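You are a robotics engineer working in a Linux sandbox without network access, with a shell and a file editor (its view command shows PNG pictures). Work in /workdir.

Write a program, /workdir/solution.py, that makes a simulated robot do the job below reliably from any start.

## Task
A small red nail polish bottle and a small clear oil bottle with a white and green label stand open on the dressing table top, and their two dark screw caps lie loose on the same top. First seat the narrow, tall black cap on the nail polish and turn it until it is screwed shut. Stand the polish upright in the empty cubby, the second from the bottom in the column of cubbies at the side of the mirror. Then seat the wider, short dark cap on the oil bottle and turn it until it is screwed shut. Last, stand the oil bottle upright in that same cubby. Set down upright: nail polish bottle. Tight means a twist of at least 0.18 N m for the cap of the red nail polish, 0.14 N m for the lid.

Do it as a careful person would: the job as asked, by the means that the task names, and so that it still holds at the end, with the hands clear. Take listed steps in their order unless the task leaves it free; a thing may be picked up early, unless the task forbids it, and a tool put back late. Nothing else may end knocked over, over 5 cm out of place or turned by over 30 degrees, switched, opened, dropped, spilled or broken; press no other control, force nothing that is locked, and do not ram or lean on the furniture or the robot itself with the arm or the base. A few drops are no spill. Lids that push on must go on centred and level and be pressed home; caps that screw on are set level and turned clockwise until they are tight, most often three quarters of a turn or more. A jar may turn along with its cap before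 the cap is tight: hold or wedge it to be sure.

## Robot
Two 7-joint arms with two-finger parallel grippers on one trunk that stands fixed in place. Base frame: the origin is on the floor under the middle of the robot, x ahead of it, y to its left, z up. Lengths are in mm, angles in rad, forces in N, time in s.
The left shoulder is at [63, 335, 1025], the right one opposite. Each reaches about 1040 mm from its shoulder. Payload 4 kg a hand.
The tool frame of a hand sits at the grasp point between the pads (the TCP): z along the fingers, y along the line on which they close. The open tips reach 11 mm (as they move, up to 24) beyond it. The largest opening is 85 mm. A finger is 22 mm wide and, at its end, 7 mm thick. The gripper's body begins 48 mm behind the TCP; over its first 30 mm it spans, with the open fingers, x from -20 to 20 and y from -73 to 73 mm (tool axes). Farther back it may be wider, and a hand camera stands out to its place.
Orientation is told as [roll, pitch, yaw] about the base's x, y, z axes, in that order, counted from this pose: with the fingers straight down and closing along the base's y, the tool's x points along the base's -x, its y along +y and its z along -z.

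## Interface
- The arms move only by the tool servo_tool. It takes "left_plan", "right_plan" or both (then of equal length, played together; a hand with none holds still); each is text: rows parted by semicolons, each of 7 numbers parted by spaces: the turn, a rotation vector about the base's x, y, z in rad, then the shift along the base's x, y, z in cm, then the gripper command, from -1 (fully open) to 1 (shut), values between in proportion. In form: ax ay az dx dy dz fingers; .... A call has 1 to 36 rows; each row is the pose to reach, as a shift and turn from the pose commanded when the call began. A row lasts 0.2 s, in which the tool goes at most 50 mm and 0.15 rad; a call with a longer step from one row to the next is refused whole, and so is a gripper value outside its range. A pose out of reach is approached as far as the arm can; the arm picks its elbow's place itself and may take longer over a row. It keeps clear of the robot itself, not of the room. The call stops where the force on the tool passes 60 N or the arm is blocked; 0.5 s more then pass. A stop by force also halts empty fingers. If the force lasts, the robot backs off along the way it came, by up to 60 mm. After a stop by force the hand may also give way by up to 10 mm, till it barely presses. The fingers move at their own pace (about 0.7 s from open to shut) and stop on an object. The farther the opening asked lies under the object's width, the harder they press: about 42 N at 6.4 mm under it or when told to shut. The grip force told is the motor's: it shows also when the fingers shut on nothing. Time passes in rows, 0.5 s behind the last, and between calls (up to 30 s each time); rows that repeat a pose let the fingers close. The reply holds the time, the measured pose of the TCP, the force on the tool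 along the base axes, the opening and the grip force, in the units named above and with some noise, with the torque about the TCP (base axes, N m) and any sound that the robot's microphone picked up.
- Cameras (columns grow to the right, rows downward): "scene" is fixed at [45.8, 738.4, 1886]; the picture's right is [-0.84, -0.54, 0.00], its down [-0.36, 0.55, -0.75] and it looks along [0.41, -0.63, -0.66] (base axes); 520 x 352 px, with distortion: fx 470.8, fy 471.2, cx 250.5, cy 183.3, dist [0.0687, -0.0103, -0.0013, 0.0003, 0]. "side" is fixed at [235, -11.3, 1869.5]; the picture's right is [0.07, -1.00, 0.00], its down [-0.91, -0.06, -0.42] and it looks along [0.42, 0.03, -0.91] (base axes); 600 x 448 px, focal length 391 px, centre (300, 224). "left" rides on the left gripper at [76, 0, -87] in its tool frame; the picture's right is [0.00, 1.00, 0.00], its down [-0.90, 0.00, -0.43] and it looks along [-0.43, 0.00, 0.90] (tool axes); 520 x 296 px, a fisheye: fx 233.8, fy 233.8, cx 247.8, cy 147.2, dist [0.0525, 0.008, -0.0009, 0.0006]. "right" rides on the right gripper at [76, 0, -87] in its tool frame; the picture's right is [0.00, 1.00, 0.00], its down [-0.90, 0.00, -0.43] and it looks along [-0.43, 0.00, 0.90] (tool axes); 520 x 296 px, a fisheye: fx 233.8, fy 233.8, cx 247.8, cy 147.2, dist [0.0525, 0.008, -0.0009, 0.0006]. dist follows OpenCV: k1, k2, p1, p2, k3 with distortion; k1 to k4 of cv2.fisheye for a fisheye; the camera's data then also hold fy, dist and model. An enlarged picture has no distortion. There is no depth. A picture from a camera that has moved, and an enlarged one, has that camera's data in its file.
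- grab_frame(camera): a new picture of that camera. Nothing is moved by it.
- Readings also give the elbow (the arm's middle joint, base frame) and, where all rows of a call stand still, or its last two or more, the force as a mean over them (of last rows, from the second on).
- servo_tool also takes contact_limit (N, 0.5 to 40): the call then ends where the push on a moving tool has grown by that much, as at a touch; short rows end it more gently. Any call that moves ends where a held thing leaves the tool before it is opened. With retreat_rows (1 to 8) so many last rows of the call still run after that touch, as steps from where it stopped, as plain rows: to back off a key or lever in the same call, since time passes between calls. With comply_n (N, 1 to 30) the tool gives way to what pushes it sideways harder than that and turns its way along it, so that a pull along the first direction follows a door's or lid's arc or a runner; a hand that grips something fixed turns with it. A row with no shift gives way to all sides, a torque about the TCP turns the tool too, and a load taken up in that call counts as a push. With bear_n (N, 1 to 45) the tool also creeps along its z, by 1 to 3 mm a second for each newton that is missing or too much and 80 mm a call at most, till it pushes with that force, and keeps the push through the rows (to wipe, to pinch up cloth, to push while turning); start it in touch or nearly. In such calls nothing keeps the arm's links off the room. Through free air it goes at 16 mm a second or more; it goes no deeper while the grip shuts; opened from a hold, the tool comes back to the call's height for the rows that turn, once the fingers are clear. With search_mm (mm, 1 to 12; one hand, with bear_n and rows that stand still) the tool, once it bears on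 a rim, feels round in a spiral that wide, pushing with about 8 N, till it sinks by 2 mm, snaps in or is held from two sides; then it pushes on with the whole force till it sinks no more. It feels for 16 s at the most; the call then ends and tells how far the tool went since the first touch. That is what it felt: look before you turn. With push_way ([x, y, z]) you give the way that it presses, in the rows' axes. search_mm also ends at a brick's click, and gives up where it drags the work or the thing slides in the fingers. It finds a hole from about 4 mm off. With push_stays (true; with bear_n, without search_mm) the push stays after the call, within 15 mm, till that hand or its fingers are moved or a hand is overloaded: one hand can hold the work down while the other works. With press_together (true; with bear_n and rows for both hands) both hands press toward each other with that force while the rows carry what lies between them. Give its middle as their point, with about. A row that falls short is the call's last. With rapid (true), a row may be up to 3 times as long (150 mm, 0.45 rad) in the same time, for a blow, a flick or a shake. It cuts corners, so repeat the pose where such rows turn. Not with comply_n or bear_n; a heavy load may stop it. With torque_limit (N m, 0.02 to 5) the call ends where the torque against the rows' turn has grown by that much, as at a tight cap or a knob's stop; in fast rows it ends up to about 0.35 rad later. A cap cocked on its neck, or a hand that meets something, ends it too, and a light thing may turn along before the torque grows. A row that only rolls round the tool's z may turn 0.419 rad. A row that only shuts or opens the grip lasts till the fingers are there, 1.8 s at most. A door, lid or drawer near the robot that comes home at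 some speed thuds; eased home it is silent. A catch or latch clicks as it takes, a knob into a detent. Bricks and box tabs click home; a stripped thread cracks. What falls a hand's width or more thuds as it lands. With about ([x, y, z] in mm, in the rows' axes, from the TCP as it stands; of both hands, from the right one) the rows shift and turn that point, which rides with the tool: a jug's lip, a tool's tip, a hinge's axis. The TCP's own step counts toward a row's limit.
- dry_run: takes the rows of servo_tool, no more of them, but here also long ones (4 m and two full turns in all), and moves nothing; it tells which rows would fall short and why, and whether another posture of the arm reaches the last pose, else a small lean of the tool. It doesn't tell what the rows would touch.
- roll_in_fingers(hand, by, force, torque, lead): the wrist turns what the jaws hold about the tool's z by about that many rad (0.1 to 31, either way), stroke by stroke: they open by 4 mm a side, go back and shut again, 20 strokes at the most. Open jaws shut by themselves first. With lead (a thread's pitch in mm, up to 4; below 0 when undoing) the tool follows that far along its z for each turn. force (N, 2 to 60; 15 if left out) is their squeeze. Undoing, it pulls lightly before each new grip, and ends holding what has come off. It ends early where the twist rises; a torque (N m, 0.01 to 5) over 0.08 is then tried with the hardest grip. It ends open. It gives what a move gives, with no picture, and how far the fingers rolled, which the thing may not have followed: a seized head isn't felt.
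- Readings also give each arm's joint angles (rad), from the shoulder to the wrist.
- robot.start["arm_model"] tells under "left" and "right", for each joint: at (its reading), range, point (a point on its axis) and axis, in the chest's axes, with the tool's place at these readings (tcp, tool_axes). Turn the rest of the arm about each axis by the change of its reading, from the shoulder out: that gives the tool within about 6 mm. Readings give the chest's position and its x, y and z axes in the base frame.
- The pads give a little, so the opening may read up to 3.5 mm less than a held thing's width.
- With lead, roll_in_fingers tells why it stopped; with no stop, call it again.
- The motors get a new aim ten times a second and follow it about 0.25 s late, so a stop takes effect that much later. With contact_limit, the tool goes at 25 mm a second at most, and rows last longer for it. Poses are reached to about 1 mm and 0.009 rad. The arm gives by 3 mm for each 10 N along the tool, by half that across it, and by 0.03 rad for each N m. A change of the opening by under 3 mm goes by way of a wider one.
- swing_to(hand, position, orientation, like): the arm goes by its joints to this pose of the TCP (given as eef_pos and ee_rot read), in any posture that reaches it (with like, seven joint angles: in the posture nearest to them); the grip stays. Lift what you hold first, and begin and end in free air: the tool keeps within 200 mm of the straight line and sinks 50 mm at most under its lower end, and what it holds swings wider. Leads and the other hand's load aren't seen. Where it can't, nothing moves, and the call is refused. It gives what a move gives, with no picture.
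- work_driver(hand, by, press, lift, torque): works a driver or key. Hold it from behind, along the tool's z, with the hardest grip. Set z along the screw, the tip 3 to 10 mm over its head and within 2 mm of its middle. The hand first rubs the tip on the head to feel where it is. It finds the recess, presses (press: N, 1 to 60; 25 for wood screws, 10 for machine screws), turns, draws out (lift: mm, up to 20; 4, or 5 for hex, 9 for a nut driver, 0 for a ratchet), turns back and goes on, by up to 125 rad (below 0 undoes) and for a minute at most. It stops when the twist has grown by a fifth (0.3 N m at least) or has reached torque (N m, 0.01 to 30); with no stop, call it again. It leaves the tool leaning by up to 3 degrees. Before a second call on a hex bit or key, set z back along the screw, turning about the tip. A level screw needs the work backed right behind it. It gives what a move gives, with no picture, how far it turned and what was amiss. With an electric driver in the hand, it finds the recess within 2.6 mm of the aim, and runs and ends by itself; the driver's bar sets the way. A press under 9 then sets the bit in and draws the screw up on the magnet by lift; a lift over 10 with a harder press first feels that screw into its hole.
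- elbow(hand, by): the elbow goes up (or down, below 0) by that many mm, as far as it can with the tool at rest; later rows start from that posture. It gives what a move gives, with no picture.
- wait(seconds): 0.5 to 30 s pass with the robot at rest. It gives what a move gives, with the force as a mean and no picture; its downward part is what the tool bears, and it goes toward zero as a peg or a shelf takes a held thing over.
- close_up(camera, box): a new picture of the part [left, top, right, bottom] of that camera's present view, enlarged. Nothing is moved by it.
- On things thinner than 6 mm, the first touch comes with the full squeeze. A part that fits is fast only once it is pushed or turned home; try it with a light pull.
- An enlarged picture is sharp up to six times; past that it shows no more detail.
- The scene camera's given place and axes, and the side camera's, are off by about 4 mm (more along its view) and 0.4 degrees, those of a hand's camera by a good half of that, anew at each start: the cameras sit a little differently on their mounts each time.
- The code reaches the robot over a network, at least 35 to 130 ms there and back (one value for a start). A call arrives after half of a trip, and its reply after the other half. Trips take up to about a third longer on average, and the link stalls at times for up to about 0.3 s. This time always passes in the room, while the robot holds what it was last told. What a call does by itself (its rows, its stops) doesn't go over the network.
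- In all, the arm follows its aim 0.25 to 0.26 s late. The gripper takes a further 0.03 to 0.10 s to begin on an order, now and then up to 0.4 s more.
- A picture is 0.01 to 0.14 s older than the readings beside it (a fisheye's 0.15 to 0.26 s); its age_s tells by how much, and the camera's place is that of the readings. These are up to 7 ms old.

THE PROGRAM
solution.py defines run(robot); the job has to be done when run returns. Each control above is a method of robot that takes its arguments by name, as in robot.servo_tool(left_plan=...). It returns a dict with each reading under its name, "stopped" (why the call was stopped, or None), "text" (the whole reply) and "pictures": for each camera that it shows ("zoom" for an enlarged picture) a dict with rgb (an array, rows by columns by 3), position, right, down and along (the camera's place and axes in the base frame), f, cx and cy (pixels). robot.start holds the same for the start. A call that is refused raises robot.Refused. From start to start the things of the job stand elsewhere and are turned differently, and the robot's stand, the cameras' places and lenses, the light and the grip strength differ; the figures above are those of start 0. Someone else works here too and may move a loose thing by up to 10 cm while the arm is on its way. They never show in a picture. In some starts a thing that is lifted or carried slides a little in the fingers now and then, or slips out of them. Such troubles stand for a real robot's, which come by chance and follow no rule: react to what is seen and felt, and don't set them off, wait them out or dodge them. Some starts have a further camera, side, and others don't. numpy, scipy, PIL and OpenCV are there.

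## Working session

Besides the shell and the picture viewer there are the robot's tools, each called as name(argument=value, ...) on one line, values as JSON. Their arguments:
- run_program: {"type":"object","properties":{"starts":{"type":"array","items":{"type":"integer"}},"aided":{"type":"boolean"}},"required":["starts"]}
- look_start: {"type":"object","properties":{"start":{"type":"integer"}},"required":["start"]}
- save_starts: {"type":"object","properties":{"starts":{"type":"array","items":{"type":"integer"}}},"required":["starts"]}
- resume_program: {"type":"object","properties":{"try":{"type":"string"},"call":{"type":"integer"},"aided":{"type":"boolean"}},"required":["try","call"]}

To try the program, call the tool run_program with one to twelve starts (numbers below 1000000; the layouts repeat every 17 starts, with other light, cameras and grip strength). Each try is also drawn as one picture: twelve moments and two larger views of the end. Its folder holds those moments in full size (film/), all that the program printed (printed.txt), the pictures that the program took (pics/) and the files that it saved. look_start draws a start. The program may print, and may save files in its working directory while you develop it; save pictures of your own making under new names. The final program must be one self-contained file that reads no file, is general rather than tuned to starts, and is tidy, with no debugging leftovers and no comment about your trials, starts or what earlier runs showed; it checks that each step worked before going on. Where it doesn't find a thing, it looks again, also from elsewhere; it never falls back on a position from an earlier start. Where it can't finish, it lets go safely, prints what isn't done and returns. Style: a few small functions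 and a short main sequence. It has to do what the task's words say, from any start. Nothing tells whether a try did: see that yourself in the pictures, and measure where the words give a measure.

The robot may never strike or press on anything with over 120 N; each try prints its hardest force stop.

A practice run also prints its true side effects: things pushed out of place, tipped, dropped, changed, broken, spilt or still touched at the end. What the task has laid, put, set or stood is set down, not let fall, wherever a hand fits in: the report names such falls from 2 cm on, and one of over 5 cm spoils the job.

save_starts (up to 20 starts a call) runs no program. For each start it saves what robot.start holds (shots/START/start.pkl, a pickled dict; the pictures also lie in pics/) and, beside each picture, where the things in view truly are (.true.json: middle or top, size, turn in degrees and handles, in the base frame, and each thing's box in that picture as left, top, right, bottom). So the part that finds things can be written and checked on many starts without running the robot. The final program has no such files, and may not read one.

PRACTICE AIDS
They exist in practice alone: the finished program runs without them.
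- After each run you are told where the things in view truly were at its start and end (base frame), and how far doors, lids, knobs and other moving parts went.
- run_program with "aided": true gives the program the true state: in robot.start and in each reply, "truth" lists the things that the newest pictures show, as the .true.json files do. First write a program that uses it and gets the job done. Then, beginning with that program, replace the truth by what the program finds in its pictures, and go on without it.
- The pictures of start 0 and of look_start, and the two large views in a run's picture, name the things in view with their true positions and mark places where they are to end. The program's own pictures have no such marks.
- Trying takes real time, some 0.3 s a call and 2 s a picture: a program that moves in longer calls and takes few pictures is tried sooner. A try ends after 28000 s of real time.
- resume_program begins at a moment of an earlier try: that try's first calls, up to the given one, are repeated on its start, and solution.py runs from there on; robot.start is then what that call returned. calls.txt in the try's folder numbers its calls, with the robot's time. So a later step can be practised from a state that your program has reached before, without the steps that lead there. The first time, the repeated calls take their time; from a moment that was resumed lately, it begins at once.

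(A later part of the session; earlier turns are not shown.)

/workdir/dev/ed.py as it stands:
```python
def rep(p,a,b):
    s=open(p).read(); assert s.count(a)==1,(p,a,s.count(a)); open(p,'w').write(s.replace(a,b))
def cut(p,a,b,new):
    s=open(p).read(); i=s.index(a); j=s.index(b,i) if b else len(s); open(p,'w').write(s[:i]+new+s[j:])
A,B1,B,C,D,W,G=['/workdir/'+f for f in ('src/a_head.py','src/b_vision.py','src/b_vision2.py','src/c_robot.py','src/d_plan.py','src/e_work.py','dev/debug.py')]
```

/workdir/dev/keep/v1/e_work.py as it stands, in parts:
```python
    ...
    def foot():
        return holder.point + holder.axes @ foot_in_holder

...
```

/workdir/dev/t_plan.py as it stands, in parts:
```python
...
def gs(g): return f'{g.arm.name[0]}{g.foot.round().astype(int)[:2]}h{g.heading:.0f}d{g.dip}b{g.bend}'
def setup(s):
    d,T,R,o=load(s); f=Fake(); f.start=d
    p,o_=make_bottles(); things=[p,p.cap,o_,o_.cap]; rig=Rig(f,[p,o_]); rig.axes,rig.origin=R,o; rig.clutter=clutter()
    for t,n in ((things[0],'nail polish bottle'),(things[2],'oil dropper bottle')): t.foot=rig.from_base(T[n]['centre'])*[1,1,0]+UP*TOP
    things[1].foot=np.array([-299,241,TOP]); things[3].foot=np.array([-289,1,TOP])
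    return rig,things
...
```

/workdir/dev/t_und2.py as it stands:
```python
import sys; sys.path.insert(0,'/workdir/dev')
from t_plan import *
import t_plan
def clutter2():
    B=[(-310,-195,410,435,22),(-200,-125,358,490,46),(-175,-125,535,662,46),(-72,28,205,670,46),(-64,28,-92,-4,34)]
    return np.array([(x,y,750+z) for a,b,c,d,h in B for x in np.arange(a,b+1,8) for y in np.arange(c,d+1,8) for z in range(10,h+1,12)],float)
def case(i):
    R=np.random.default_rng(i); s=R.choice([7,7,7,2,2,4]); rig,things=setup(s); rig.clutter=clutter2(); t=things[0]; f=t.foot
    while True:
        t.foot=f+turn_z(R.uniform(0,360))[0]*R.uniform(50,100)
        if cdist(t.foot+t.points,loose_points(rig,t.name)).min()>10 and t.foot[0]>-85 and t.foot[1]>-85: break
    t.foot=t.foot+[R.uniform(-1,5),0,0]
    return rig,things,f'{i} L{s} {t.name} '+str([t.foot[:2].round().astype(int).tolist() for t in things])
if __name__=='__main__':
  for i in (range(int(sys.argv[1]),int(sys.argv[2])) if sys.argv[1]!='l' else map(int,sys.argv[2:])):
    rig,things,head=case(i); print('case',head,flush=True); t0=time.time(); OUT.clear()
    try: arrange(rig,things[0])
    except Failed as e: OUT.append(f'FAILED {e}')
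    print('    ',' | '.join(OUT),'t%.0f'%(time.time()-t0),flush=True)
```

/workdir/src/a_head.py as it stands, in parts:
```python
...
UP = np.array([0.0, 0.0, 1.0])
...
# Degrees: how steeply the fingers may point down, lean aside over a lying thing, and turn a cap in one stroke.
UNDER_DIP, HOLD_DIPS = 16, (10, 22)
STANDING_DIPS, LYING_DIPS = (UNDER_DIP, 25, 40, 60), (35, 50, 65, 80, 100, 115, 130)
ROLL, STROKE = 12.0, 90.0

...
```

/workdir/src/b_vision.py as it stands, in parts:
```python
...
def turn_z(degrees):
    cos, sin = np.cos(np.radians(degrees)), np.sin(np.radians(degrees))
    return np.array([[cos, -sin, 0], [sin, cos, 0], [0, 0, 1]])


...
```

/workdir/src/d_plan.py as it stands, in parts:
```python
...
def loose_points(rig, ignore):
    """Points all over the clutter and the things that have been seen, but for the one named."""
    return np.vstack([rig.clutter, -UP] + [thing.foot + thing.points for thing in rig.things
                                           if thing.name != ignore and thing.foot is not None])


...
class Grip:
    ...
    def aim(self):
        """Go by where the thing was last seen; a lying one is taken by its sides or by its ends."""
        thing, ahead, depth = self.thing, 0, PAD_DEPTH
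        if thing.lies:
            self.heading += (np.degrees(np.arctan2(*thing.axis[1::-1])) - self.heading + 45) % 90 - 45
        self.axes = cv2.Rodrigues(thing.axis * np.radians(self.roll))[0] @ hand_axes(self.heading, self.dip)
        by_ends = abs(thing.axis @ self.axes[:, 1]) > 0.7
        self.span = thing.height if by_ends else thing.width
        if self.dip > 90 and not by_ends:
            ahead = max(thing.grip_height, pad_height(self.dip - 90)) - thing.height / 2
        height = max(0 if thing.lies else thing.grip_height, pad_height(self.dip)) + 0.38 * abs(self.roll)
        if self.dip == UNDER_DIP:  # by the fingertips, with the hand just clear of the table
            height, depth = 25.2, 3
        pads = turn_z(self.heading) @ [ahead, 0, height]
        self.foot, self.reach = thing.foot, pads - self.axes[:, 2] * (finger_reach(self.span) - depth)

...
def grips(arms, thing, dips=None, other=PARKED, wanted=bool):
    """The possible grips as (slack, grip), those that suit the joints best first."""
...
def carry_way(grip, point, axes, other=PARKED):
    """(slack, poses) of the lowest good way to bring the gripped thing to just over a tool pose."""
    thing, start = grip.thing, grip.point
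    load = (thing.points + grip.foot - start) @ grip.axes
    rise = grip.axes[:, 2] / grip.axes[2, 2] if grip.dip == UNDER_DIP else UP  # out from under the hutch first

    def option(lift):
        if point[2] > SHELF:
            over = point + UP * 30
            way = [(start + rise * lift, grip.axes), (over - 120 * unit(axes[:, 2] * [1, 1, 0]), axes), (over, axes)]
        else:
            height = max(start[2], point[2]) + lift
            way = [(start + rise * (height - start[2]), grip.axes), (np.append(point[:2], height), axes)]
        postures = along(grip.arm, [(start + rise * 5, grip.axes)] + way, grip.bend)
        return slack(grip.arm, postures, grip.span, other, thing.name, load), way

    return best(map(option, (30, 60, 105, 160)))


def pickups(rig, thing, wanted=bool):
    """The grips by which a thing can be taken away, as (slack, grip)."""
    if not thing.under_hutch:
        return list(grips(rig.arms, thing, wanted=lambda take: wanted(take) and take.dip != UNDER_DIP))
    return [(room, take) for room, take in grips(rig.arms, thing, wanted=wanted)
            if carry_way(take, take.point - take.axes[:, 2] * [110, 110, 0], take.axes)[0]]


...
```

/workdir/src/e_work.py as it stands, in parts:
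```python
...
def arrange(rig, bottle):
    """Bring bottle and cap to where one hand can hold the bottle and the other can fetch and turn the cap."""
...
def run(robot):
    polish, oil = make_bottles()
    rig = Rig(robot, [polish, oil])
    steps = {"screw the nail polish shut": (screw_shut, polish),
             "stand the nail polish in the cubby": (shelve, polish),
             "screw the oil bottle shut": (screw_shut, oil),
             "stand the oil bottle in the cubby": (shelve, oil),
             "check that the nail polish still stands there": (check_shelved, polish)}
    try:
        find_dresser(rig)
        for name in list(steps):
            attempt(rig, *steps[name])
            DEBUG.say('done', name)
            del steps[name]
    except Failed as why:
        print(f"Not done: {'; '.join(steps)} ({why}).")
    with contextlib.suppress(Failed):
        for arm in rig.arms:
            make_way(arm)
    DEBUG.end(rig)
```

```bash
cd /workdir && cat > /tmp/e.py <<'EOF'
import sys; sys.path.insert(0,'/workdir/dev')
from ed import *
rep(A,'''UNDER_DIP, HOLD_DIPS = 16, (10, 22)
STANDING_DIPS, LYING_DIPS = (UNDER_DIP, 25, 40, 60), (35, 50, 65, 80, 100, 115, 130)
''','''TIP_DIP = 16  # a grip by the fingertips, which reaches farthest under the hutch
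HOLD_DIPS, UNDER_DIPS = (10, 22), (TIP_DIP, 21)
STANDING_DIPS, LYING_DIPS = (*UNDER_DIPS, 25, 40, 60), (35, 50, 65, 80, 100, 115, 130)
''')
rep(D,'''        if self.dip == UNDER_DIP:  # by the fingertips, with the hand just clear of the table
''','''        if self.dip == TIP_DIP:  # higher up, to keep the hand off the table
''')
rep(D,'if grip.dip == UNDER_DIP else UP','if grip.dip in UNDER_DIPS else UP')
rep(D,'take.dip != UNDER_DIP))','take.dip not in UNDER_DIPS))')
rep(D,'''    return [(room, take) for room, take in grips(rig.arms, thing, wanted=wanted)
''','''    return [(room / 2 if take.dip == TIP_DIP else room, take) for room, take in grips(rig.arms, thing, wanted=wanted)
''')
EOF
python3 /tmp/e.py; grep -n "UNDER_DIP\b" src/*.py; cat > dev/t_edge.py <<'EOF'
import sys; sys.path.insert(0,'/workdir/dev')
from t_und2 import *
def case(i):
    R=np.random.default_rng(i)
    while True:
        s=R.integers(17); rig,things=setup(s); rig.clutter=clutter2(); t=things[0]; f=t.foot
        for _ in range(30):
            t.foot=f+turn_z(R.uniform(0,360))[0]*R.uniform(50,100); x,y,_=t.foot
            gap=cdist(t.foot+t.points,loose_points(rig,t.name)).min()
            if gap>6 and x>-358 and y>(-106 if x<-84 else -86) and (x<-345 or y<-90 or gap<13):
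                return rig,things,f'{i} L{s} gap{gap:.0f} '+str([t.foot[:2].round().astype(int).tolist() for t in things[::2]])
if __name__=='__main__':
  for i in map(int,sys.argv[1:]):
    rig,things,head=case(i); print('case',head,flush=True); t0=time.time(); OUT.clear()
    try: h=arrange(rig,things[0]); OUT.append('HOLD '+gs(h[0]))
    except Failed as e: OUT.append(f'FAILED {e}')
    print('    ',' | '.join(OUT),'t%.0f'%(time.time()-t0),flush=True)
EOF
export OMP_NUM_THREADS=1
(nohup sh -c 'for i in $(seq 0 29); do timeout 200 python3 dev/t_edge.py $i || echo "     TIMEOUT"; done' > /tmp/a.txt 2>&1 &)
(nohup sh -c 'for i in $(seq 0 19); do timeout 200 python3 dev/t_und2.py l $i || echo "     TIMEOUT"; done' > /tmp/b.txt 2>&1 &)
sleep 570; cat /tmp/a.txt /tmp/b.txt | paste - - | sed 's/nail polish //; s/, \[-299.*\]\]//' | cut -c1-130
```

```text
case 0 L14 gap11 [[-272, 260], [-312, 134]]	     nail r[-272  260]h45d60b1>r[-284  -68]h0d60b1 lift105 s1.0 | HOLD r[-284  -68]h0d
case 1 L8 gap10 [[-230, 217], [-255, 247]]	     nail r[-230  217]h105d60b1>r[-284  142]h135d60b1 lift60 s0.4 | HOLD l[-284  142]h0
case 2 L14 gap44 [[-351, 371], [-312, 134]]	     nail l[-351  371]h90d60b1>l[-319  -68]h90d60b1 lift105 s1.0 | HOLD r[-319  -68]h0
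case 3 L1 gap8 [[-192, 336], [-82, 100]]	     nail l[-192  336]h75d25b-1>l[-319  177]h0d25b-1 lift30 s0.5 | tall l[-299  241]h45d6
case 4 L12 gap75 [[-298, -98], [-140, 249]]	     nail r[-298  -98]h-15d60b1>r[-319   72]h30d60b1 lift30 s1.0 | tall r[-299  241]h1
case 5 L11 gap11 [[-332, 243], [-318, 86]]	     HOLD r[-332  243]h15d10b-1 t1
case 6 L9 gap92 [[-356, 142], [-214, 126]]	     nail l[-356  142]h-150d60b1>l[-319  -68]h-105d60b1 lift30 s1.0 | HOLD r[-319  -68]
case 7 L16 gap67 [[-346, -71], [-296, 49]]	     HOLD r[-346  -71]h135d10b-1 t0
case 8 L12 gap84 [[-236, -95], [-140, 249]]	     nail r[-236  -95]h-15d60b1>r[-319   72]h30d60b1 lift30 s1.0 | tall r[-299  241]h1
case 9 L7 gap10 [[-79, 184], [-324, 140]]	     nail r[-79 184]h55d21b-1>r[-319   72]h30d21b-1 lift30 s1.0 | HOLD r[-319   72]h30d1
case 10 L16 gap64 [[-345, -68], [-296, 49]]	     HOLD r[-345  -68]h120d10b-1 t0
case 11 L2 gap24 [[-101, -93], [-146, 162]]	     nail l[-101  -93]h0d25b-1>l[-249  -68]h30d25b-1 lift30 s1.0 | HOLD r[-249  -68]h1
case 12 L10 gap7 [[-119, 340], [-344, -57]]	     FAILED no carry t1
case 13 L15 gap12 [[-233, 217], [-231, 259]]	     nail r[-233  217]h90d25b-1>r[-319  177]h75d25b-1 lift30 s1.0 | tall l[-299  241]
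case 14 L2 gap7 [[-83, -80], [-146, 162]]	     nail r[-83 -80]h-20d16b1>r[-249  -68]h0d16b1 lift30 s0.3 | HOLD r[-249  -68]h120d10
case 15 L15 gap11 [[-278, 216], [-231, 259]]	     nail r[-278  216]h105d25b1>r[-319  177]h105d25b1 lift30 s0.8 | tall l[-299  241]
case 16 L9 gap80 [[-348, 87], [-214, 126]]	     nail l[-348   87]h45d60b1>l[-319  -68]h0d60b1 lift30 s1.0 | HOLD r[-319  -68]h90d1
case 17 L12 gap115 [[-192, -101], [-140, 249]]	case 0 L4 [[-68, 182]
     nail r[-68 182]h55d16b-1>r[-319  177]h60d16b-1 lift30 s1.0 t80	case 1 L7 [[-34, 117]
     nail l[-34 117]h15d21b-1>l[-179  -68]h30d21b-1 lift30 s1.0 | tall r[-299  241]h105d60b1>r[-249  107]h105d60b1 lift60 s1.0 t63
     nail l[-66 182]h55d16b-1>l[-319  177]h75d16b-1 lift30 s1.0 t70	case 3 L2 [[-72, 23]
     nail l[-72  23]h-25d21b-1>l[-249  -68]h30d21b-1 lift105 s0.6 t31	case 4 L2 [[-74, 23]
     nail l[-74  23]h-25d21b-1>l[-249  -68]h30d21b-1 lift30 s0.7 t32	case 5 L2 [[-56, 55]
     nail l[-56  55]h5d21b-1>l[-319   72]h-30d21b-1 lift30 s1.0 t41	case 6 L7 [[-52, 62]
     nail l[-52  62]h5d21b-1>l[-249  -68]h30d21b-1 lift30 s1.0 t33	case 7 L4 [[-78, 175]
     nail r[-78 175]h55d21b-1>r[-319  177]h75d21b-1 lift30 s1.0 t33	case 8 L2 [[-64, 48]
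     nail l[-64  48]h10d25b-1>l[-284  -68]h30d25b-1 lift30 s1.0 t35	case 9 L7 [[-74, 184]
     nail r[-74 184]h55d21b-1>r[-319   72]h30d21b-1 lift30 s1.0 t68	case 10 L2 [[-40, 22]
     FAILED no carry t4	case 11 L7 [[-32, 89]
     nail l[-32  89]h10d21b-1>l[-179  -68]h30d21b-1 lift30 s1.0 | tall r[-299  241]h105d60b1>r[-249  107]h105d60b1 lift60 s1.0 t60
```

```bash
cd /workdir; pgrep -fc "t_edge|t_und2"; paste - - < /tmp/a.txt | sed 's/nail polish //' | cut -c1-120 | tail -13; echo; grep -c case /tmp/b.txt; grep -B1 "FAILED\|TIMEOUT" /tmp/b.txt | cut -c1-100
```

```text
3
case 13 L15 gap12 [[-233, 217], [-231, 259]]	     nail r[-233  217]h90d25b-1>r[-319  177]h75d25b-1 lift30 s1.0 | tall l[
case 14 L2 gap7 [[-83, -80], [-146, 162]]	     nail r[-83 -80]h-20d16b1>r[-249  -68]h0d16b1 lift30 s0.3 | HOLD r[-249  -
case 15 L15 gap11 [[-278, 216], [-231, 259]]	     nail r[-278  216]h105d25b1>r[-319  177]h105d25b1 lift30 s0.8 | tall l[
case 16 L9 gap80 [[-348, 87], [-214, 126]]	     nail l[-348   87]h45d60b1>l[-319  -68]h0d60b1 lift30 s1.0 | HOLD r[-319 
case 17 L12 gap115 [[-192, -101], [-140, 249]]	     nail r[-192 -101]h-15d60b1>r[-319   72]h30d60b1 lift30 s1.0 | tall r
case 18 L15 gap11 [[-302, 208], [-231, 259]]	     nail r[-302  208]h105d25b-1>r[-319  177]h75d25b-1 lift30 s1.0 | tall l
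case 19 L10 gap6 [[-118, 341], [-344, -57]]	     FAILED no carry t1
case 20 L15 gap10 [[-256, 230], [-231, 259]]	     nail l[-256  230]h30d60b1>l[-319  177]h75d60b1 lift60 s0.5 | tall l[-2
case 21 L5 gap39 [[-357, 254], [-286, -58]]	     TIMEOUT
case 22 L6 gap8 [[-260, 15], [-339, 60]]	     nail l[-260   15]h45d60b1>l[-319  -68]h90d60b1 lift30 s0.6 | HOLD r[-319  
case 23 L0 gap85 [[-358, 134], [-344, 247]]	     nail l[-358  134]h-135d60b1>l[-319  -68]h-105d60b1 lift30 s1.0 | HOLD r
case 24 L6 gap27 [[-355, 113], [-339, 60]]	     nail l[-355  113]h-60d60b1>l[-319  -68]h-90d60b1 lift105 s1.0 | HOLD r[-
case 25 L9 gap12 [[-311, 210], [-214, 126]]	

20
case 10 L2 nail polish [[-40, 22], [-299, 241], [-146, 162], [-289, 1]]
     FAILED no carry t4
```

```bash
cd /workdir && pkill -f t_edge; ls; wc -l src/*.py; cat dev/build.sh; grep -n 'DEBUG' src/*.py | head -50
```

```text
dev
pics
runs
shots
solution.py
src
start0
  152 src/a_head.py
  109 src/b_vision.py
  117 src/b_vision2.py
  148 src/c_robot.py
  392 src/d_plan.py
  393 src/e_work.py
 1311 total
#!/bin/bash
# build.sh [extra files]: concatenates the sources into solution.py
cd /workdir; cat src/*.py "$@" > solution.py; python3 -c "import ast;ast.parse(open('/workdir/solution.py').read())"; wc -l solution.py
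src/c_robot.py:115:            DEBUG.say('   off', self.name, self.point - point)
src/e_work.py:25:    DEBUG.look(arm, thing, pic, fit, seen, fitter)
src/e_work.py:56:        DEBUG.say('likely', thing.name, thing.foot, fits.max())
src/e_work.py:125:        DEBUG.say('offset', offset)
src/e_work.py:176:        DEBUG.say('touch', stopped, arm.point[2] - height, arm.read('gripper_width'))
src/e_work.py:215:    DEBUG.say('carry', thing.name, take, put)
src/e_work.py:246:    DEBUG.say('in hand', reach)
src/e_work.py:256:        DEBUG.say('seat', radius, arm.point - mouth() + reach, rim - (mouth() - reach)[2], arm.rig.reading['stopped'])
src/e_work.py:283:        DEBUG.say('stroke', stopped, (arm.point - mouth())[:2], arm.point[2] - turn.point[2], arm.read('wrist_torque'), arm.read('gripper_width'))
src/e_work.py:297:        DEBUG.say('twist', felt[-1], arm.read('ft_force'), holder.read('gripper_width'), arm.read('grasp_force'))
src/e_work.py:309:    DEBUG.say('plan', hold, turn, fetch and fetch[0])
src/e_work.py:314:    DEBUG.say('in holder', (bottle.foot - hold.arm.point) @ hold.arm.axes)
src/e_work.py:369:            DEBUG.failed(rig)
src/e_work.py:386:            DEBUG.say('done', name)
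src/e_work.py:393:    DEBUG.end(rig)
```

```bash
cd /workdir && cat src/a_head.py src/b_vision.py
```

```text
"""Screw the caps on the nail polish and the oil bottle and stand both in the empty cubby.

The dresser and the things on it are found by matching their shapes to the pictures. One hand
holds a bottle from the side while the other seats the cap by feel and turns it till the wrist
reads enough twist. Every move is first checked against a model of the arms and the furniture.
A step that goes wrong is tried again after a fresh look round, and what fell over is stood up.

Lengths are in mm. All work is done in the dresser's frame: origin on the floor under the
middle of the cubby, x toward the wall, y toward the mirror, z up.
"""
import contextlib
import functools
import itertools
import warnings
from dataclasses import dataclass, field, replace

import cv2
import numpy as np
from scipy.optimize import minimize
from scipy.spatial import KDTree
from scipy.spatial.distance import cdist
from scipy.spatial.transform import Rotation as Rot

warnings.filterwarnings("ignore", "Gimbal lock")

UP = np.array([0.0, 0.0, 1.0])
TINTS = np.float32([[0.3, 3, 0], [0.4, -3, -2], [0.3, 0, 2]])  # brightness, redness, blueness
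NOTHING = np.empty((0, 3))
FINGERS_DOWN = np.diag([-1.0, 1.0, -1.0])

# The dresser's measures.
TOP, UNDERSIDE, SHELF, CEILING = 750.0, 890.0, 1078.0, 1284.0
FRONT, HUTCH, WALL = -369.0, -69.0, 71.0
RIGHT, LEFT, HALF_CUBBY = -118.0, 682.0, 102.0
TOP_EDGES = [((FRONT, RIGHT, TOP), (FRONT, LEFT, TOP)),
             ((FRONT, RIGHT, TOP), (HUTCH, RIGHT, TOP)),
             ((FRONT, LEFT, TOP), (HUTCH, LEFT, TOP))]
CUBBY_EDGES = ([((HUTCH, y, 910), (HUTCH, y, 1400)) for y in (RIGHT, -HALF_CUBBY, HALF_CUBBY, -RIGHT)]
               + [((HUTCH, -HALF_CUBBY, z), (HUTCH, HALF_CUBBY, z))
                  for z in (SHELF - 16, SHELF, CEILING, CEILING + 16)])
FURNITURE = np.array([  # boxes, low and high corner
    [(FRONT, RIGHT, 0), (WALL, LEFT, TOP)],
    [(HUTCH + 12, RIGHT, UNDERSIDE), (WALL, LEFT, SHELF)],  # a hand that reaches under it comes close
    [(HUTCH, RIGHT, UNDERSIDE + 20), (WALL, LEFT, SHELF)],
    [(HUTCH, RIGHT, CEILING), (WALL, LEFT, 2500)],
    [(HUTCH, HALF_CUBBY, SHELF), (WALL, LEFT, 2500)],
    [(HUTCH, RIGHT, 0), (WALL, -HALF_CUBBY, 2500)],
    [(HUTCH, LEFT - 16, 0), (WALL, LEFT, 2500)],
    [(WALL - 16, -3000, 0), (3000, 3000, 2500)]]) + [(-14, -14, 0), (14, 14, 0)]

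# The robot's measures.
UPPER_ARM, FOREARM, HAND = 420.8, 314.4, 309.5
JOINT_LOW = np.array([-1.6, -2.19, -3.05, 0.15, -3.05, -2.04, -3.05])
JOINT_HIGH = np.array([1.6, 2.19, 3.05, 2.53, 3.05, 2.04, 3.05])
PARKED = np.array([-0.2, -0.3, 0.0, 1.95, 0.0, 1.45, 0.0])
FINGER_ROW = 180  # the fingers hide a hand camera's picture below it
PAD_DEPTH = 10.0  # from the fingertips to the axis of what they hold

# Degrees: how steeply the fingers may point down, lean aside over a lying thing, and turn a cap in one stroke.
TIP_DIP = 16  # a grip by the fingertips, which reaches farthest under the hutch
HOLD_DIPS, UNDER_DIPS = (10, 22), (TIP_DIP, 21)
STANDING_DIPS, LYING_DIPS = (*UNDER_DIPS, 25, 40, 60), (35, 50, 65, 80, 100, 115, 130)
ROLL, STROKE = 12.0, 90.0


class Failed(Exception):
    """A step did not work."""


@dataclass(eq=False)
class Thing:
    """A round thing with a shape of (height, radius); once seen, it rests on the point 'foot'."""
    name: str
    shape: list
    tint: tuple  # weights of log red, green and blue that set it off from the wood
    least_fit: float  # how well it must fit a close-up
    reddest: float = 0.4  # the most that log red exceeds log green on its body
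    grip_height: float = 0.0
    cap: "Thing" = None
    seat: float = 0.0  # the height of its cap's lower edge when shut
    twist: float = 0.0  # N m that make its cap tight
    capped: bool = False
    tight: bool = False
    foot: np.ndarray = None
    axis: np.ndarray = field(default_factory=UP.copy)  # from its bottom to its top
    lost_at: np.ndarray = None  # where a hand lost it, so that it may have fallen over

    @property
    def profile(self):
        if not self.capped:
            return self.shape
        return ([ring for ring in self.shape if ring[0] < self.seat]
                + [(self.seat + height, radius) for height, radius in self.cap.shape])

    @property
    def height(self):
        return self.profile[-1][0]

    @property
    def width(self):
        return 2 * max(radius for _, radius in self.profile)

    @property
    def lies(self):
        return abs(self.axis[2]) < 0.5

    @property
    def upright(self):
        return self.axis[2] > 0.5

    @property
    def middle(self):
        return UP * (self.width if self.lies else self.height) / 2

    @property
    def shelved(self):
        return self.foot is not None and self.foot[2] == SHELF

    @property
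    def under_hutch(self):
        return self.foot[0] > HUTCH - 16 and not self.shelved

    def at(self, foot, axis=UP):
        return replace(self, foot=foot, axis=axis)

    def surface(self, spacing, sides):
        """Points all over it, from its middle and with its axis as z, as (ring, side, 3)."""
        heights = np.linspace(0, self.height, 2 + int(self.height / spacing))[:, None]
        radii, angles = np.interp(heights, *zip(*self.profile)), np.arange(sides) * 2 * np.pi / sides
        return np.dstack([radii * np.cos(angles), radii * np.sin(angles), heights - self.height / 2 + 0 * angles])

    @property
    def points(self):
        """Points all over it, from its foot."""
        return self.middle + Rot.align_vectors(self.axis, UP)[0].apply(self.surface(9, 12).reshape(-1, 3))

    def guises(self, step):
        """It in every way that it may rest, lying every 'step' degrees; also with and without a cap in doubt."""
        axes = [UP] + ([] if self.cap else [-UP]) + [turn_z(heading)[0] for heading in range(0, 360, step)]
        doubt = self.cap and not self.tight and (self.capped or self.cap.lost_at is not None)
        return [replace(self, axis=axis, capped=capped)
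                for axis in axes for capped in ((False, True) if doubt else (self.capped,))]


def make_bottles():
    red, brown, dark = (2, -2, 0), (8, -10, 2), (-4, 0, 1.5)
    polish = [(0, 12.5), (1.5, 13.5), (22, 13.5), (26.5, 11.3), (30, 5), (39, 5)]
    oil = [(0, 14.5), (2, 16), (44, 16), (58, 9.2), (60, 10.6), (62, 9), (79.5, 9)]
    tall_cap = Thing("tall cap", [(0, 8.8), (26.5, 6.9), (28, 5.6)], dark, 0.42, grip_height=23)
    short_cap = Thing("short cap", [(0, 11.8), (16, 11.6), (18, 10)], dark, 0.42)
    return [Thing("nail polish", polish, red, 0.45, reddest=np.inf, cap=tall_cap, seat=31, twist=0.18),
            Thing("oil bottle", oil, brown, 0.33, grip_height=28, cap=short_cap, seat=65.5, twist=0.14)]


# ---------------------------------------------------------------- pictures

def unit(v):
    return v / np.linalg.norm(v, axis=-1, keepdims=True)


def turn_z(degrees):
    cos, sin = np.cos(np.radians(degrees)), np.sin(np.radians(degrees))
    return np.array([[cos, -sin, 0], [sin, cos, 0], [0, 0, 1]])


def seen_from(pic, origin, axes):
    """The picture with its camera's place and axes told in another frame."""
    return dict(pic, position=(pic["position"] - origin) @ axes,
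                **{axis: pic[axis] @ axes for axis in ("right", "down", "along")})


def project(pic, points):
    """Pixels of points; those behind the camera land far outside the picture."""
    c = (points - pic["position"]) @ np.column_stack([pic["right"], pic["down"], pic["along"]])
    off, depth = np.hypot(c[..., 0], c[..., 1]) + 1e-9, np.maximum(c[..., 2], 1e-3)
    if pic.get("model") == "fisheye":
        radius, k = np.arctan2(off, depth), pic["dist"][:4]
    else:
        radius, k = off / depth, pic.get("dist", [0.0])[:2]
    radius = radius * np.polyval([*k[::-1], 1], np.minimum(radius, 1.6) ** 2)
    return c[..., :2] * (radius / off)[..., None] * pic["f"] + [pic["cx"], pic["cy"]]


def sample(image, pixels):
    """The image at a grid of pixels, and which of them lie inside it."""
    u, v = np.clip(np.moveaxis(pixels, -1, 0), -9, 9999).astype(np.float32)
    inside = (u > 1) & (v > 1) & (u < image.shape[1] - 2) & (v < image.shape[0] - 2)
    return cv2.remap(image, u, v, cv2.INTER_LINEAR, borderMode=cv2.BORDER_REPLICATE), inside


def log_colour(rgb):
    return np.log(rgb.astype(np.float32) + 6)


def edge_field(image, blur, faint):
    """Per pixel (cos, sin) of twice the edge's angle, scaled toward 1 for edges over 'faint'."""
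    image = np.atleast_3d(cv2.GaussianBlur(image, (0, 0), blur))
    gy, gx = np.gradient(image, axis=(0, 1))
    edges = np.dstack([(gx * gx - gy * gy).mean(2), 2 * (gx * gy).mean(2)])
    return edges / (np.linalg.norm(edges, axis=2, keepdims=True) + faint ** 2)


def agreement(edges, across):
    """1 where sampled edges are strong and lie square to the ways 'across', down to -1."""
    x, y = np.moveaxis(across, -1, 0)
    return edges[..., 0] * (x * x - y * y) + edges[..., 1] * 2 * x * y


def is_wood(colour):
    red, blue = colour[..., 0] - colour[..., 1], colour[..., 2] - colour[..., 1]
    return (abs(red + 0.04) < 0.2) & (blue < -0.04) & (blue > -0.6)


# ---------------------------------------------------------------- finding the dresser

def rough_dresser_pose(pics, cell=5.0):
    """The pose (x, y, degrees) at which the top's outline and colour fit the pictures best."""
    y, x = np.mgrid[-1300:1300:cell, -300:1700:cell]
    plane = np.dstack([x, y, np.full_like(x, TOP)])
    features = np.zeros(x.shape + (3,), np.float32)
    for pic in pics:
        colour, inside = sample(log_colour(pic["rgb"]), project(pic, plane))
        features += np.dstack([edge_field(colour, 1.2, 0.03), is_wood(colour) - 0.5]) * inside[..., None]
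    middle, half = np.array([(FRONT + HUTCH) / 2, (RIGHT + LEFT) / 2, 0]), 92
    y, x = np.mgrid[-half:half + 1, -half:half + 1] * cell
    found = []
    for degrees in range(-100, 101, 2):
        local = np.dstack([x, y, 0 * x]) @ turn_z(degrees) + middle
        top = (local[..., 0] > FRONT) & (local[..., 1] > RIGHT) & (local[..., 1] < LEFT)
        template = np.dstack([edge_field(top.astype(np.float32), 1.2, 0.15), top * 0.08])
        template *= (local[..., :1] < HUTCH)
        scores = cv2.matchTemplate(features, template.astype(np.float32), cv2.TM_CCORR)
        _, score, _, (col, row) = cv2.minMaxLoc(scores)
        origin = plane[row + half, col + half] - turn_z(degrees) @ middle
        found.append((score, (origin[0], origin[1], degrees)))
    return np.array(max(found)[1])


def edge_agreement(pics, fields, edges, pose):
    """How well edges of the dresser at this pose lie on edges of the pictures, from 0 to 1."""
    ends = np.array(edges) @ turn_z(pose[2]).T + [pose[0], pose[1], 0]
    points = np.concatenate([np.linspace(a, b, int(np.linalg.norm(b - a) / 6)) for a, b in ends])
    ways = np.concatenate([[unit(b - a)] * int(np.linalg.norm(b - a) / 6) for a, b in ends])
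    total = count = 0
    for pic, image in zip(pics, fields):
        pixels = project(pic, points)
        seen, inside = sample(image, pixels[None])
        total -= (agreement(seen, unit(project(pic, points + ways) - pixels + 1e-9)) * inside).sum()
        count += inside.sum()
    return total / (count + 100)


def fit_dresser(pics, pose, blurs=(2.0, 1.0)):
    """The pose near a rough one at which the dresser's edges fit best, and how well."""
    for blur in blurs:
        fields = [edge_field(log_colour(pic["rgb"]), blur, 0.08 / blur) for pic in pics]
        simplex = pose + np.vstack([np.zeros(3), np.diag([2, 2, 0.3]) * blur])
        best = minimize(lambda p: -edge_agreement(pics, fields, TOP_EDGES + CUBBY_EDGES, p), pose,
                        method="Nelder-Mead", options=dict(initial_simplex=simplex, xatol=0.05))
        pose = best.x
    return -best.fun, pose
```

```bash
cd /workdir && cat src/b_vision2.py src/c_robot.py
```

```text
# ---------------------------------------------------------------- finding the things

def outline(thing, cosine):
    """Points and outward ways of a thing's outline and near rim, seen along its x at an angle to its axis."""
    cosine = np.copysign(max(abs(cosine), 0.3), cosine)
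    lean = np.sqrt(1 - cosine ** 2) / cosine
    rings = thing.surface(0.7, 72)
    points, flat = rings.reshape(-1, 3), np.array([[1, 0], [0, 1], [lean, 0]])
    outside = (cdist(points @ flat, (rings[:, 0] * UP) @ flat) - rings[:, 0, 0]).min(1)
    points = np.vstack([points[np.argsort(-outside)[:(outside > -0.05).sum()]], rings[-1 if cosine > 0 else 0]])
    cells = np.round(points @ flat * [cosine, 1] / (thing.height + thing.width) * 30)
    points = points[np.unique(cells, axis=0, return_index=True)[1]]
    return points, unit(points[:, :2] @ flat.T)


def match(pic, thing, feet, blur):
    """For each foot: how well the thing would fit the picture there, and how much of it is in view."""
    middles, axis = feet + thing.middle, thing.axis
    rays = middles - pic["position"]
    scale = pic["f"] / np.median(np.linalg.norm(rays, axis=1))
    points, ways = outline(thing, -np.median(unit(rays) @ axis))
    aside = unit(np.cross(axis, rays))
    frames = np.stack([np.cross(aside, axis), aside, axis + 0 * aside], 1)
    pixels = project(pic, middles[:, None] + points @ frames)
    outward = unit(project(pic, middles[:, None] + (points + ways) @ frames) - pixels + 1e-9)
    colour = log_colour(pic["rgb"])
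    edges, inside = sample(edge_field(colour @ TINTS, blur * scale, 0.05 / (blur * scale)), pixels)
    tint, step = cv2.GaussianBlur(colour @ np.float32(thing.tint), (0, 0), scale), outward * 2.5 * scale
    contrast = np.clip(sample(tint, pixels - step)[0] - sample(tint, pixels + step)[0], -1, 1)
    body = project(pic, middles[:, None] + (thing.surface(7, 4)[1:-2] * [0.5, 0.5, 1]).reshape(-1, 3) @ frames)
    too_red = (sample(colour[..., 0] - colour[..., 1], body)[0] > thing.reddest).mean(1)
    fit = (0.8 * agreement(edges, outward) + 0.2 * contrast) * np.minimum(1.3 - too_red, 1)[:, None] ** 2
    return np.array([(fit * inside).mean(1), inside.mean(1)])


def fit_thing(pic, thing, reach):
    """How well the thing fits the picture at best within 'reach' of where it was, and the thing there."""
    feet = thing.foot + level_grid((-reach, reach), (-reach, reach), 0, 0.4).reshape(-1, 3)
    axes = [turn_z(turn) @ thing.axis for turn in (range(-15, 16, 3) if thing.lies else [0])]
    fits = np.array([match(pic, thing.at(None, axis), feet, 0.6)[0] for axis in axes])
    return fits.max(), thing.at(feet[fits.max(0).argmax()], axes[fits.max(1).argmax()])


def looks_hollow(pic, cap):
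    """Whether the upper end of a standing cap is as dark as a hole."""
    grey = log_colour(pic["rgb"]).mean(2)
    end = sample(grey, project(pic, cap.foot + level_grid((-5, 6), (-5, 6), cap.height, 1.0)))[0]
    return np.median(grey) - np.percentile(end, 20) > 1.5


def recognise(pic, thing, reach):
    """How well the thing fits at best in whichever way it rests, and the thing so; as it was, if in doubt."""
    def score(pair):
        fit, seen = pair
        may_be_flipped = seen.lost_at is not None and not seen.cap and not seen.lies
        wrong_end = may_be_flipped and seen.upright == looks_hollow(pic, seen)
        return fit + 0.04 * (seen.axis @ thing.axis > 0.7 and seen.capped == thing.capped) - 0.12 * wrong_end

    feet = thing.foot + level_grid((-reach, reach), (-reach, reach), 0, 1.5).reshape(-1, 3)
    rough = [(match(pic, guise, feet, 1.0)[0], guise) for guise in thing.guises(15)]
    rough.sort(key=lambda pair: pair[1].lies - pair[0].max())
    fine = [fit_thing(pic, guise.at(feet[fits.argmax()], guise.axis), 3) for fits, guise in rough[:7]]
    fit, seen = max(fine, key=score)
    return fit - 0.08 * seen.lies, seen  # what may point anywhere fits other edges more easily


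def level_grid(xs, ys, z, step):
    x, y = np.meshgrid(np.arange(*xs, step), np.arange(*ys, step))
    return np.dstack([x, y, 0 * x + z])


def table_grid(step, front=FRONT + 8, back=WALL - 40):
    return level_grid((front, back), (RIGHT + 8, LEFT - 8), TOP, step)


def hidden(camera, points):
    """Which of the points under the hutch it hides from a camera in front of it."""
    rays = camera - points
    _, y, z = np.moveaxis(points + rays * (HUTCH - points[..., :1]) / np.minimum(rays[..., :1], -1), -1, 0)
    return (points[..., 0] > HUTCH) & (points[..., 2] < UNDERSIDE) & ((z > UNDERSIDE) | (y < -HALF_CUBBY))


def grid_fits(pics, thing, grid):
    """How well the thing fits all over a grid, in the pictures of one viewpoint."""
    sums = np.zeros((2,) + grid.shape[:2])
    for pic in pics:
        inside = sample(pic["rgb"], project(pic, grid))[1] & ~hidden(pic["position"], grid + thing.middle)
        if inside.any():
            sums[:, inside] += match(pic, thing, grid[inside], 1.4)
    fits = sums[0] / np.maximum(sums[1], 1)
    return 0.9 * cv2.dilate(fits, np.ones((3, 3))) + 0.1 * fits  # viewpoints may disagree by a cell


def find_clutter(pics, things, border):
    """Points over the table that look like wood in no picture, and lie farther than 'border' from the things."""
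    levels = np.array([table_grid(8.0) + UP * height for height in (10, 22, 34, 46)])
    cells, seen, bare = np.concatenate(levels), False, False
    for pic in pics:
        def onto_table(points, camera=pic["position"]):
            return camera + (points - camera) * (camera[2] - TOP) / (camera[2] - points[..., 2:])

        pixels, behind = project(pic, cells), onto_table(cells)
        tints, inside = sample(log_colour(cv2.blur(pic["rgb"], (3, 3))) @ TINTS, pixels)
        around = sample(log_colour(cv2.medianBlur(pic["rgb"], 91)) @ TINTS, pixels)[0]
        inside &= (behind[..., 0] > FRONT + 8) & (behind[..., 1] > RIGHT + 8) & (behind[..., 1] < LEFT - 8)
        inside &= ~hidden(pic["position"], cells)
        wood = tints[inside & (behind[..., 0] < HUTCH - 50)]
        if len(wood) < 500:
            continue
        off = tints - np.median(wood, axis=0)
        own = onto_table(np.vstack([thing.foot + thing.points for thing in things if thing.foot is not None] + [-UP]))
        seen = seen | inside & (KDTree(own).query(behind)[0] > border)
        bare = bare | inside & ((np.maximum(off, tints - around)[..., 0] < 0.5)
                                & (abs(off[..., 1]) < 0.35) & (abs(off[..., 2]) < 0.45))
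    return levels[np.logical_and.accumulate((seen & ~bare).reshape(levels.shape[:3]))]


# ---------------------------------------------------------------- the robot

class Rig:
    """The robot and what it knows of the table, in the dresser's frame."""

    def __init__(self, robot, bottles):
        self.robot, self.reading, self.bottles = robot, dict(robot.start), bottles
        self.axes, self.origin = np.eye(3), np.zeros(3)
        self.arms = [Arm(self, "left"), Arm(self, "right")]
        self.clutter, self.overview = NOTHING, []
        self.random, self.failures = np.random.default_rng(0), 0

    @property
    def things(self):
        """The bottles, and the caps that are not on them."""
        return self.bottles + [bottle.cap for bottle in self.bottles if not bottle.capped]

    def whim(self):
        """A random addition to the cost of a choice, so that a step that fails is tried in other ways."""
        return self.random.uniform(0, self.failures)

    def call(self, control, **arguments):
        try:
            self.reading.update(getattr(self.robot, control)(**arguments))
        except self.robot.Refused as why:
            raise Failed(f"{control} was refused: {why}") from why
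        return self.reading

    def from_base(self, point):
        return (np.asarray(point) - self.origin) @ self.axes

    def reframe(self, pose, pics):
        """Move the frame to a pose (x, y, degrees) within it, and tell the things and pictures in it."""
        origin, axes = np.append(pose[:2], 0), turn_z(pose[2])
        self.origin, self.axes = self.origin + self.axes @ origin, self.axes @ axes
        for thing in self.things:
            if thing.foot is not None:
                thing.foot = (thing.foot - origin) @ axes
        for pic in pics:
            pic.update(seen_from(pic, origin, axes))

    def other(self, arm):
        return self.arms[arm is self.arms[0]]


class Arm:
    def __init__(self, rig, name):
        self.rig, self.name = rig, name
        side = 1 if name == "right" else -1
        self.signs = np.array([side, 1, -side, 1, -side, 1, -side])
        self.shoulder = np.add(rig.reading["chest position"], rig.reading["arm_model"][name]["point"][1])
        self.opening, self.grip, self.trail = 85.0, None, []
        self.camera = seen_from(rig.reading["pictures"][name], self.point, self.axes)

    def read(self, what):
        return np.array(self.rig.reading[f"{self.name}_{what}"])

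    @property
    def point(self):
        return self.rig.from_base(self.read("eef_pos"))

    @property
    def axes(self):
        return self.rig.axes.T @ Rot.from_euler("xyz", self.read("ee_rot")).as_matrix() @ FINGERS_DOWN

    def links(self, postures):
        """Shoulder, elbow, wrist, tool point and tool axes for rows of joint angles."""
        angles = np.atleast_2d(postures) * self.signs
        upper = Rot.from_matrix(self.rig.axes.T) * Rot.from_euler("ZYZ", angles[:, :3])
        fore = upper * Rot.from_euler("YZ", angles[:, 3:5])
        hand = fore * Rot.from_euler("YZ", angles[:, 5:] + [0, np.pi])
        shoulder = self.rig.from_base(self.shoulder) + 0 * angles[:, :3]
        elbow = shoulder + upper.apply(UP * UPPER_ARM)
        wrist = elbow + fore.apply(UP * FOREARM)
        return shoulder, elbow, wrist, wrist + hand.apply(UP * HAND), hand.as_matrix()

    def postures(self, points, axes, bend):
        """Joint angles, elbow up and wrist bent up (-1) or down (1), or None if out of reach."""
        axes = self.rig.axes @ axes
        wrist = points @ self.rig.axes.T + self.rig.origin - HAND * axes[:, :, 2] - self.shoulder
        cosine = ((wrist ** 2).sum(1) - UPPER_ARM ** 2 - FOREARM ** 2) / (2 * UPPER_ARM * FOREARM)
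        if abs(cosine).max() > 1:
            return None
        elbow, swivel = np.arccos(cosine), np.arctan2(wrist[:, 1], wrist[:, 0])
        lean = (np.arctan2(np.hypot(wrist[:, 0], wrist[:, 1]), wrist[:, 2])
                - np.arctan2(FOREARM * np.sin(elbow), UPPER_ARM + FOREARM * cosine))
        fore = Rot.from_euler("ZY", np.column_stack([swivel, lean + elbow]))
        hand = (fore.inv() * Rot.from_matrix(axes * [-1, -1, 1])).as_euler("ZYZ")
        if bend < 0:
            hand = hand * [1, -1, 1] - np.copysign(np.pi, hand) * [1, 0, 1]
        return np.column_stack([swivel, lean, 0 * lean, elbow, hand]) * self.signs

    def play(self, rows, **options):
        """Run rows of (turn, shift) from the present pose; True if the call was stopped."""
        to_base = self.rig.axes
        plan = ";".join(" ".join(f"{v:.4f}" for v in (*to_base @ turn, *to_base @ shift / 10,
                                                      1 - self.opening / 42.5)) for turn, shift in rows)
        return bool(self.rig.call("servo_tool", **{f"{self.name}_plan": plan}, **options)["stopped"])

    def slide(self, shift, turn=np.zeros(3), step=25.0, **options):
        """Shift and turn the tool evenly; True if the call was stopped."""
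        count = int(min(35, 1 + max(np.linalg.norm(shift) / step, np.linalg.norm(turn) / 0.12)))
        return self.play([(turn * t, shift * t) for t in np.arange(1, count + 1) / count], **options)

    def move(self, point, axes=None, **options):
        """Go straight to a pose, and make up for it if the hand ends beside it."""
        for tolerance in (2, 3, 5):
            turn = Rot.from_matrix((self.axes if axes is None else axes) @ self.axes.T).as_rotvec()
            if self.slide(point - self.point, turn, **options):
                raise Failed(f"the {self.name} hand was stopped: {self.rig.reading['stopped']}")
            if np.linalg.norm(self.point - point) < tolerance:
                return
            DEBUG.say('   off', self.name, self.point - point)
        raise Failed(f"the {self.name} hand did not get there")

    def rider(self, point):
        """A function that tells where a point is that moves with the hand from now on."""
        local = (point - self.point) @ self.axes
        return lambda: self.point + self.axes @ local

    def fingers(self, opening):
        self.opening = opening
        self.play([(np.zeros(3), np.zeros(3))] * 2)

    def swing(self, posture):
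        *_, point, axes = self.links(posture)
        angles = Rot.from_matrix(self.rig.axes @ axes[0] @ FINGERS_DOWN).as_euler("xyz")
        reply = self.rig.call("swing_to", hand=self.name, orientation=angles.tolist(), like=posture.tolist(),
                              position=(self.rig.axes @ point[0] + self.rig.origin).tolist())
        if reply["stopped"]:
            raise Failed(f"the {self.name} arm was stopped: {reply['stopped']}")

    def picture(self):
        pic = self.rig.call("grab_frame", camera=self.name)["pictures"][self.name]
        return seen_from(pic, self.rig.origin, self.rig.axes)

    def close_up(self, target, reach):
        """An enlarged picture of what lies within 'reach' of the target."""
        local = (target - self.point) @ self.axes
        rows, columns = self.camera["rgb"].shape[:2]
        half = np.clip(self.camera["f"] * np.arctan(reach / np.linalg.norm(local - self.camera["position"])),
                       30, rows / 2)
        middle = np.clip(project(self.camera, local), half, [columns - half, rows - half])
        box = [int(v) for v in (*middle - half, *middle + half)]
        pic = self.rig.call("close_up", camera=self.name, box=box)["pictures"]["zoom"]
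        return seen_from(pic, self.rig.origin, self.rig.axes)
```

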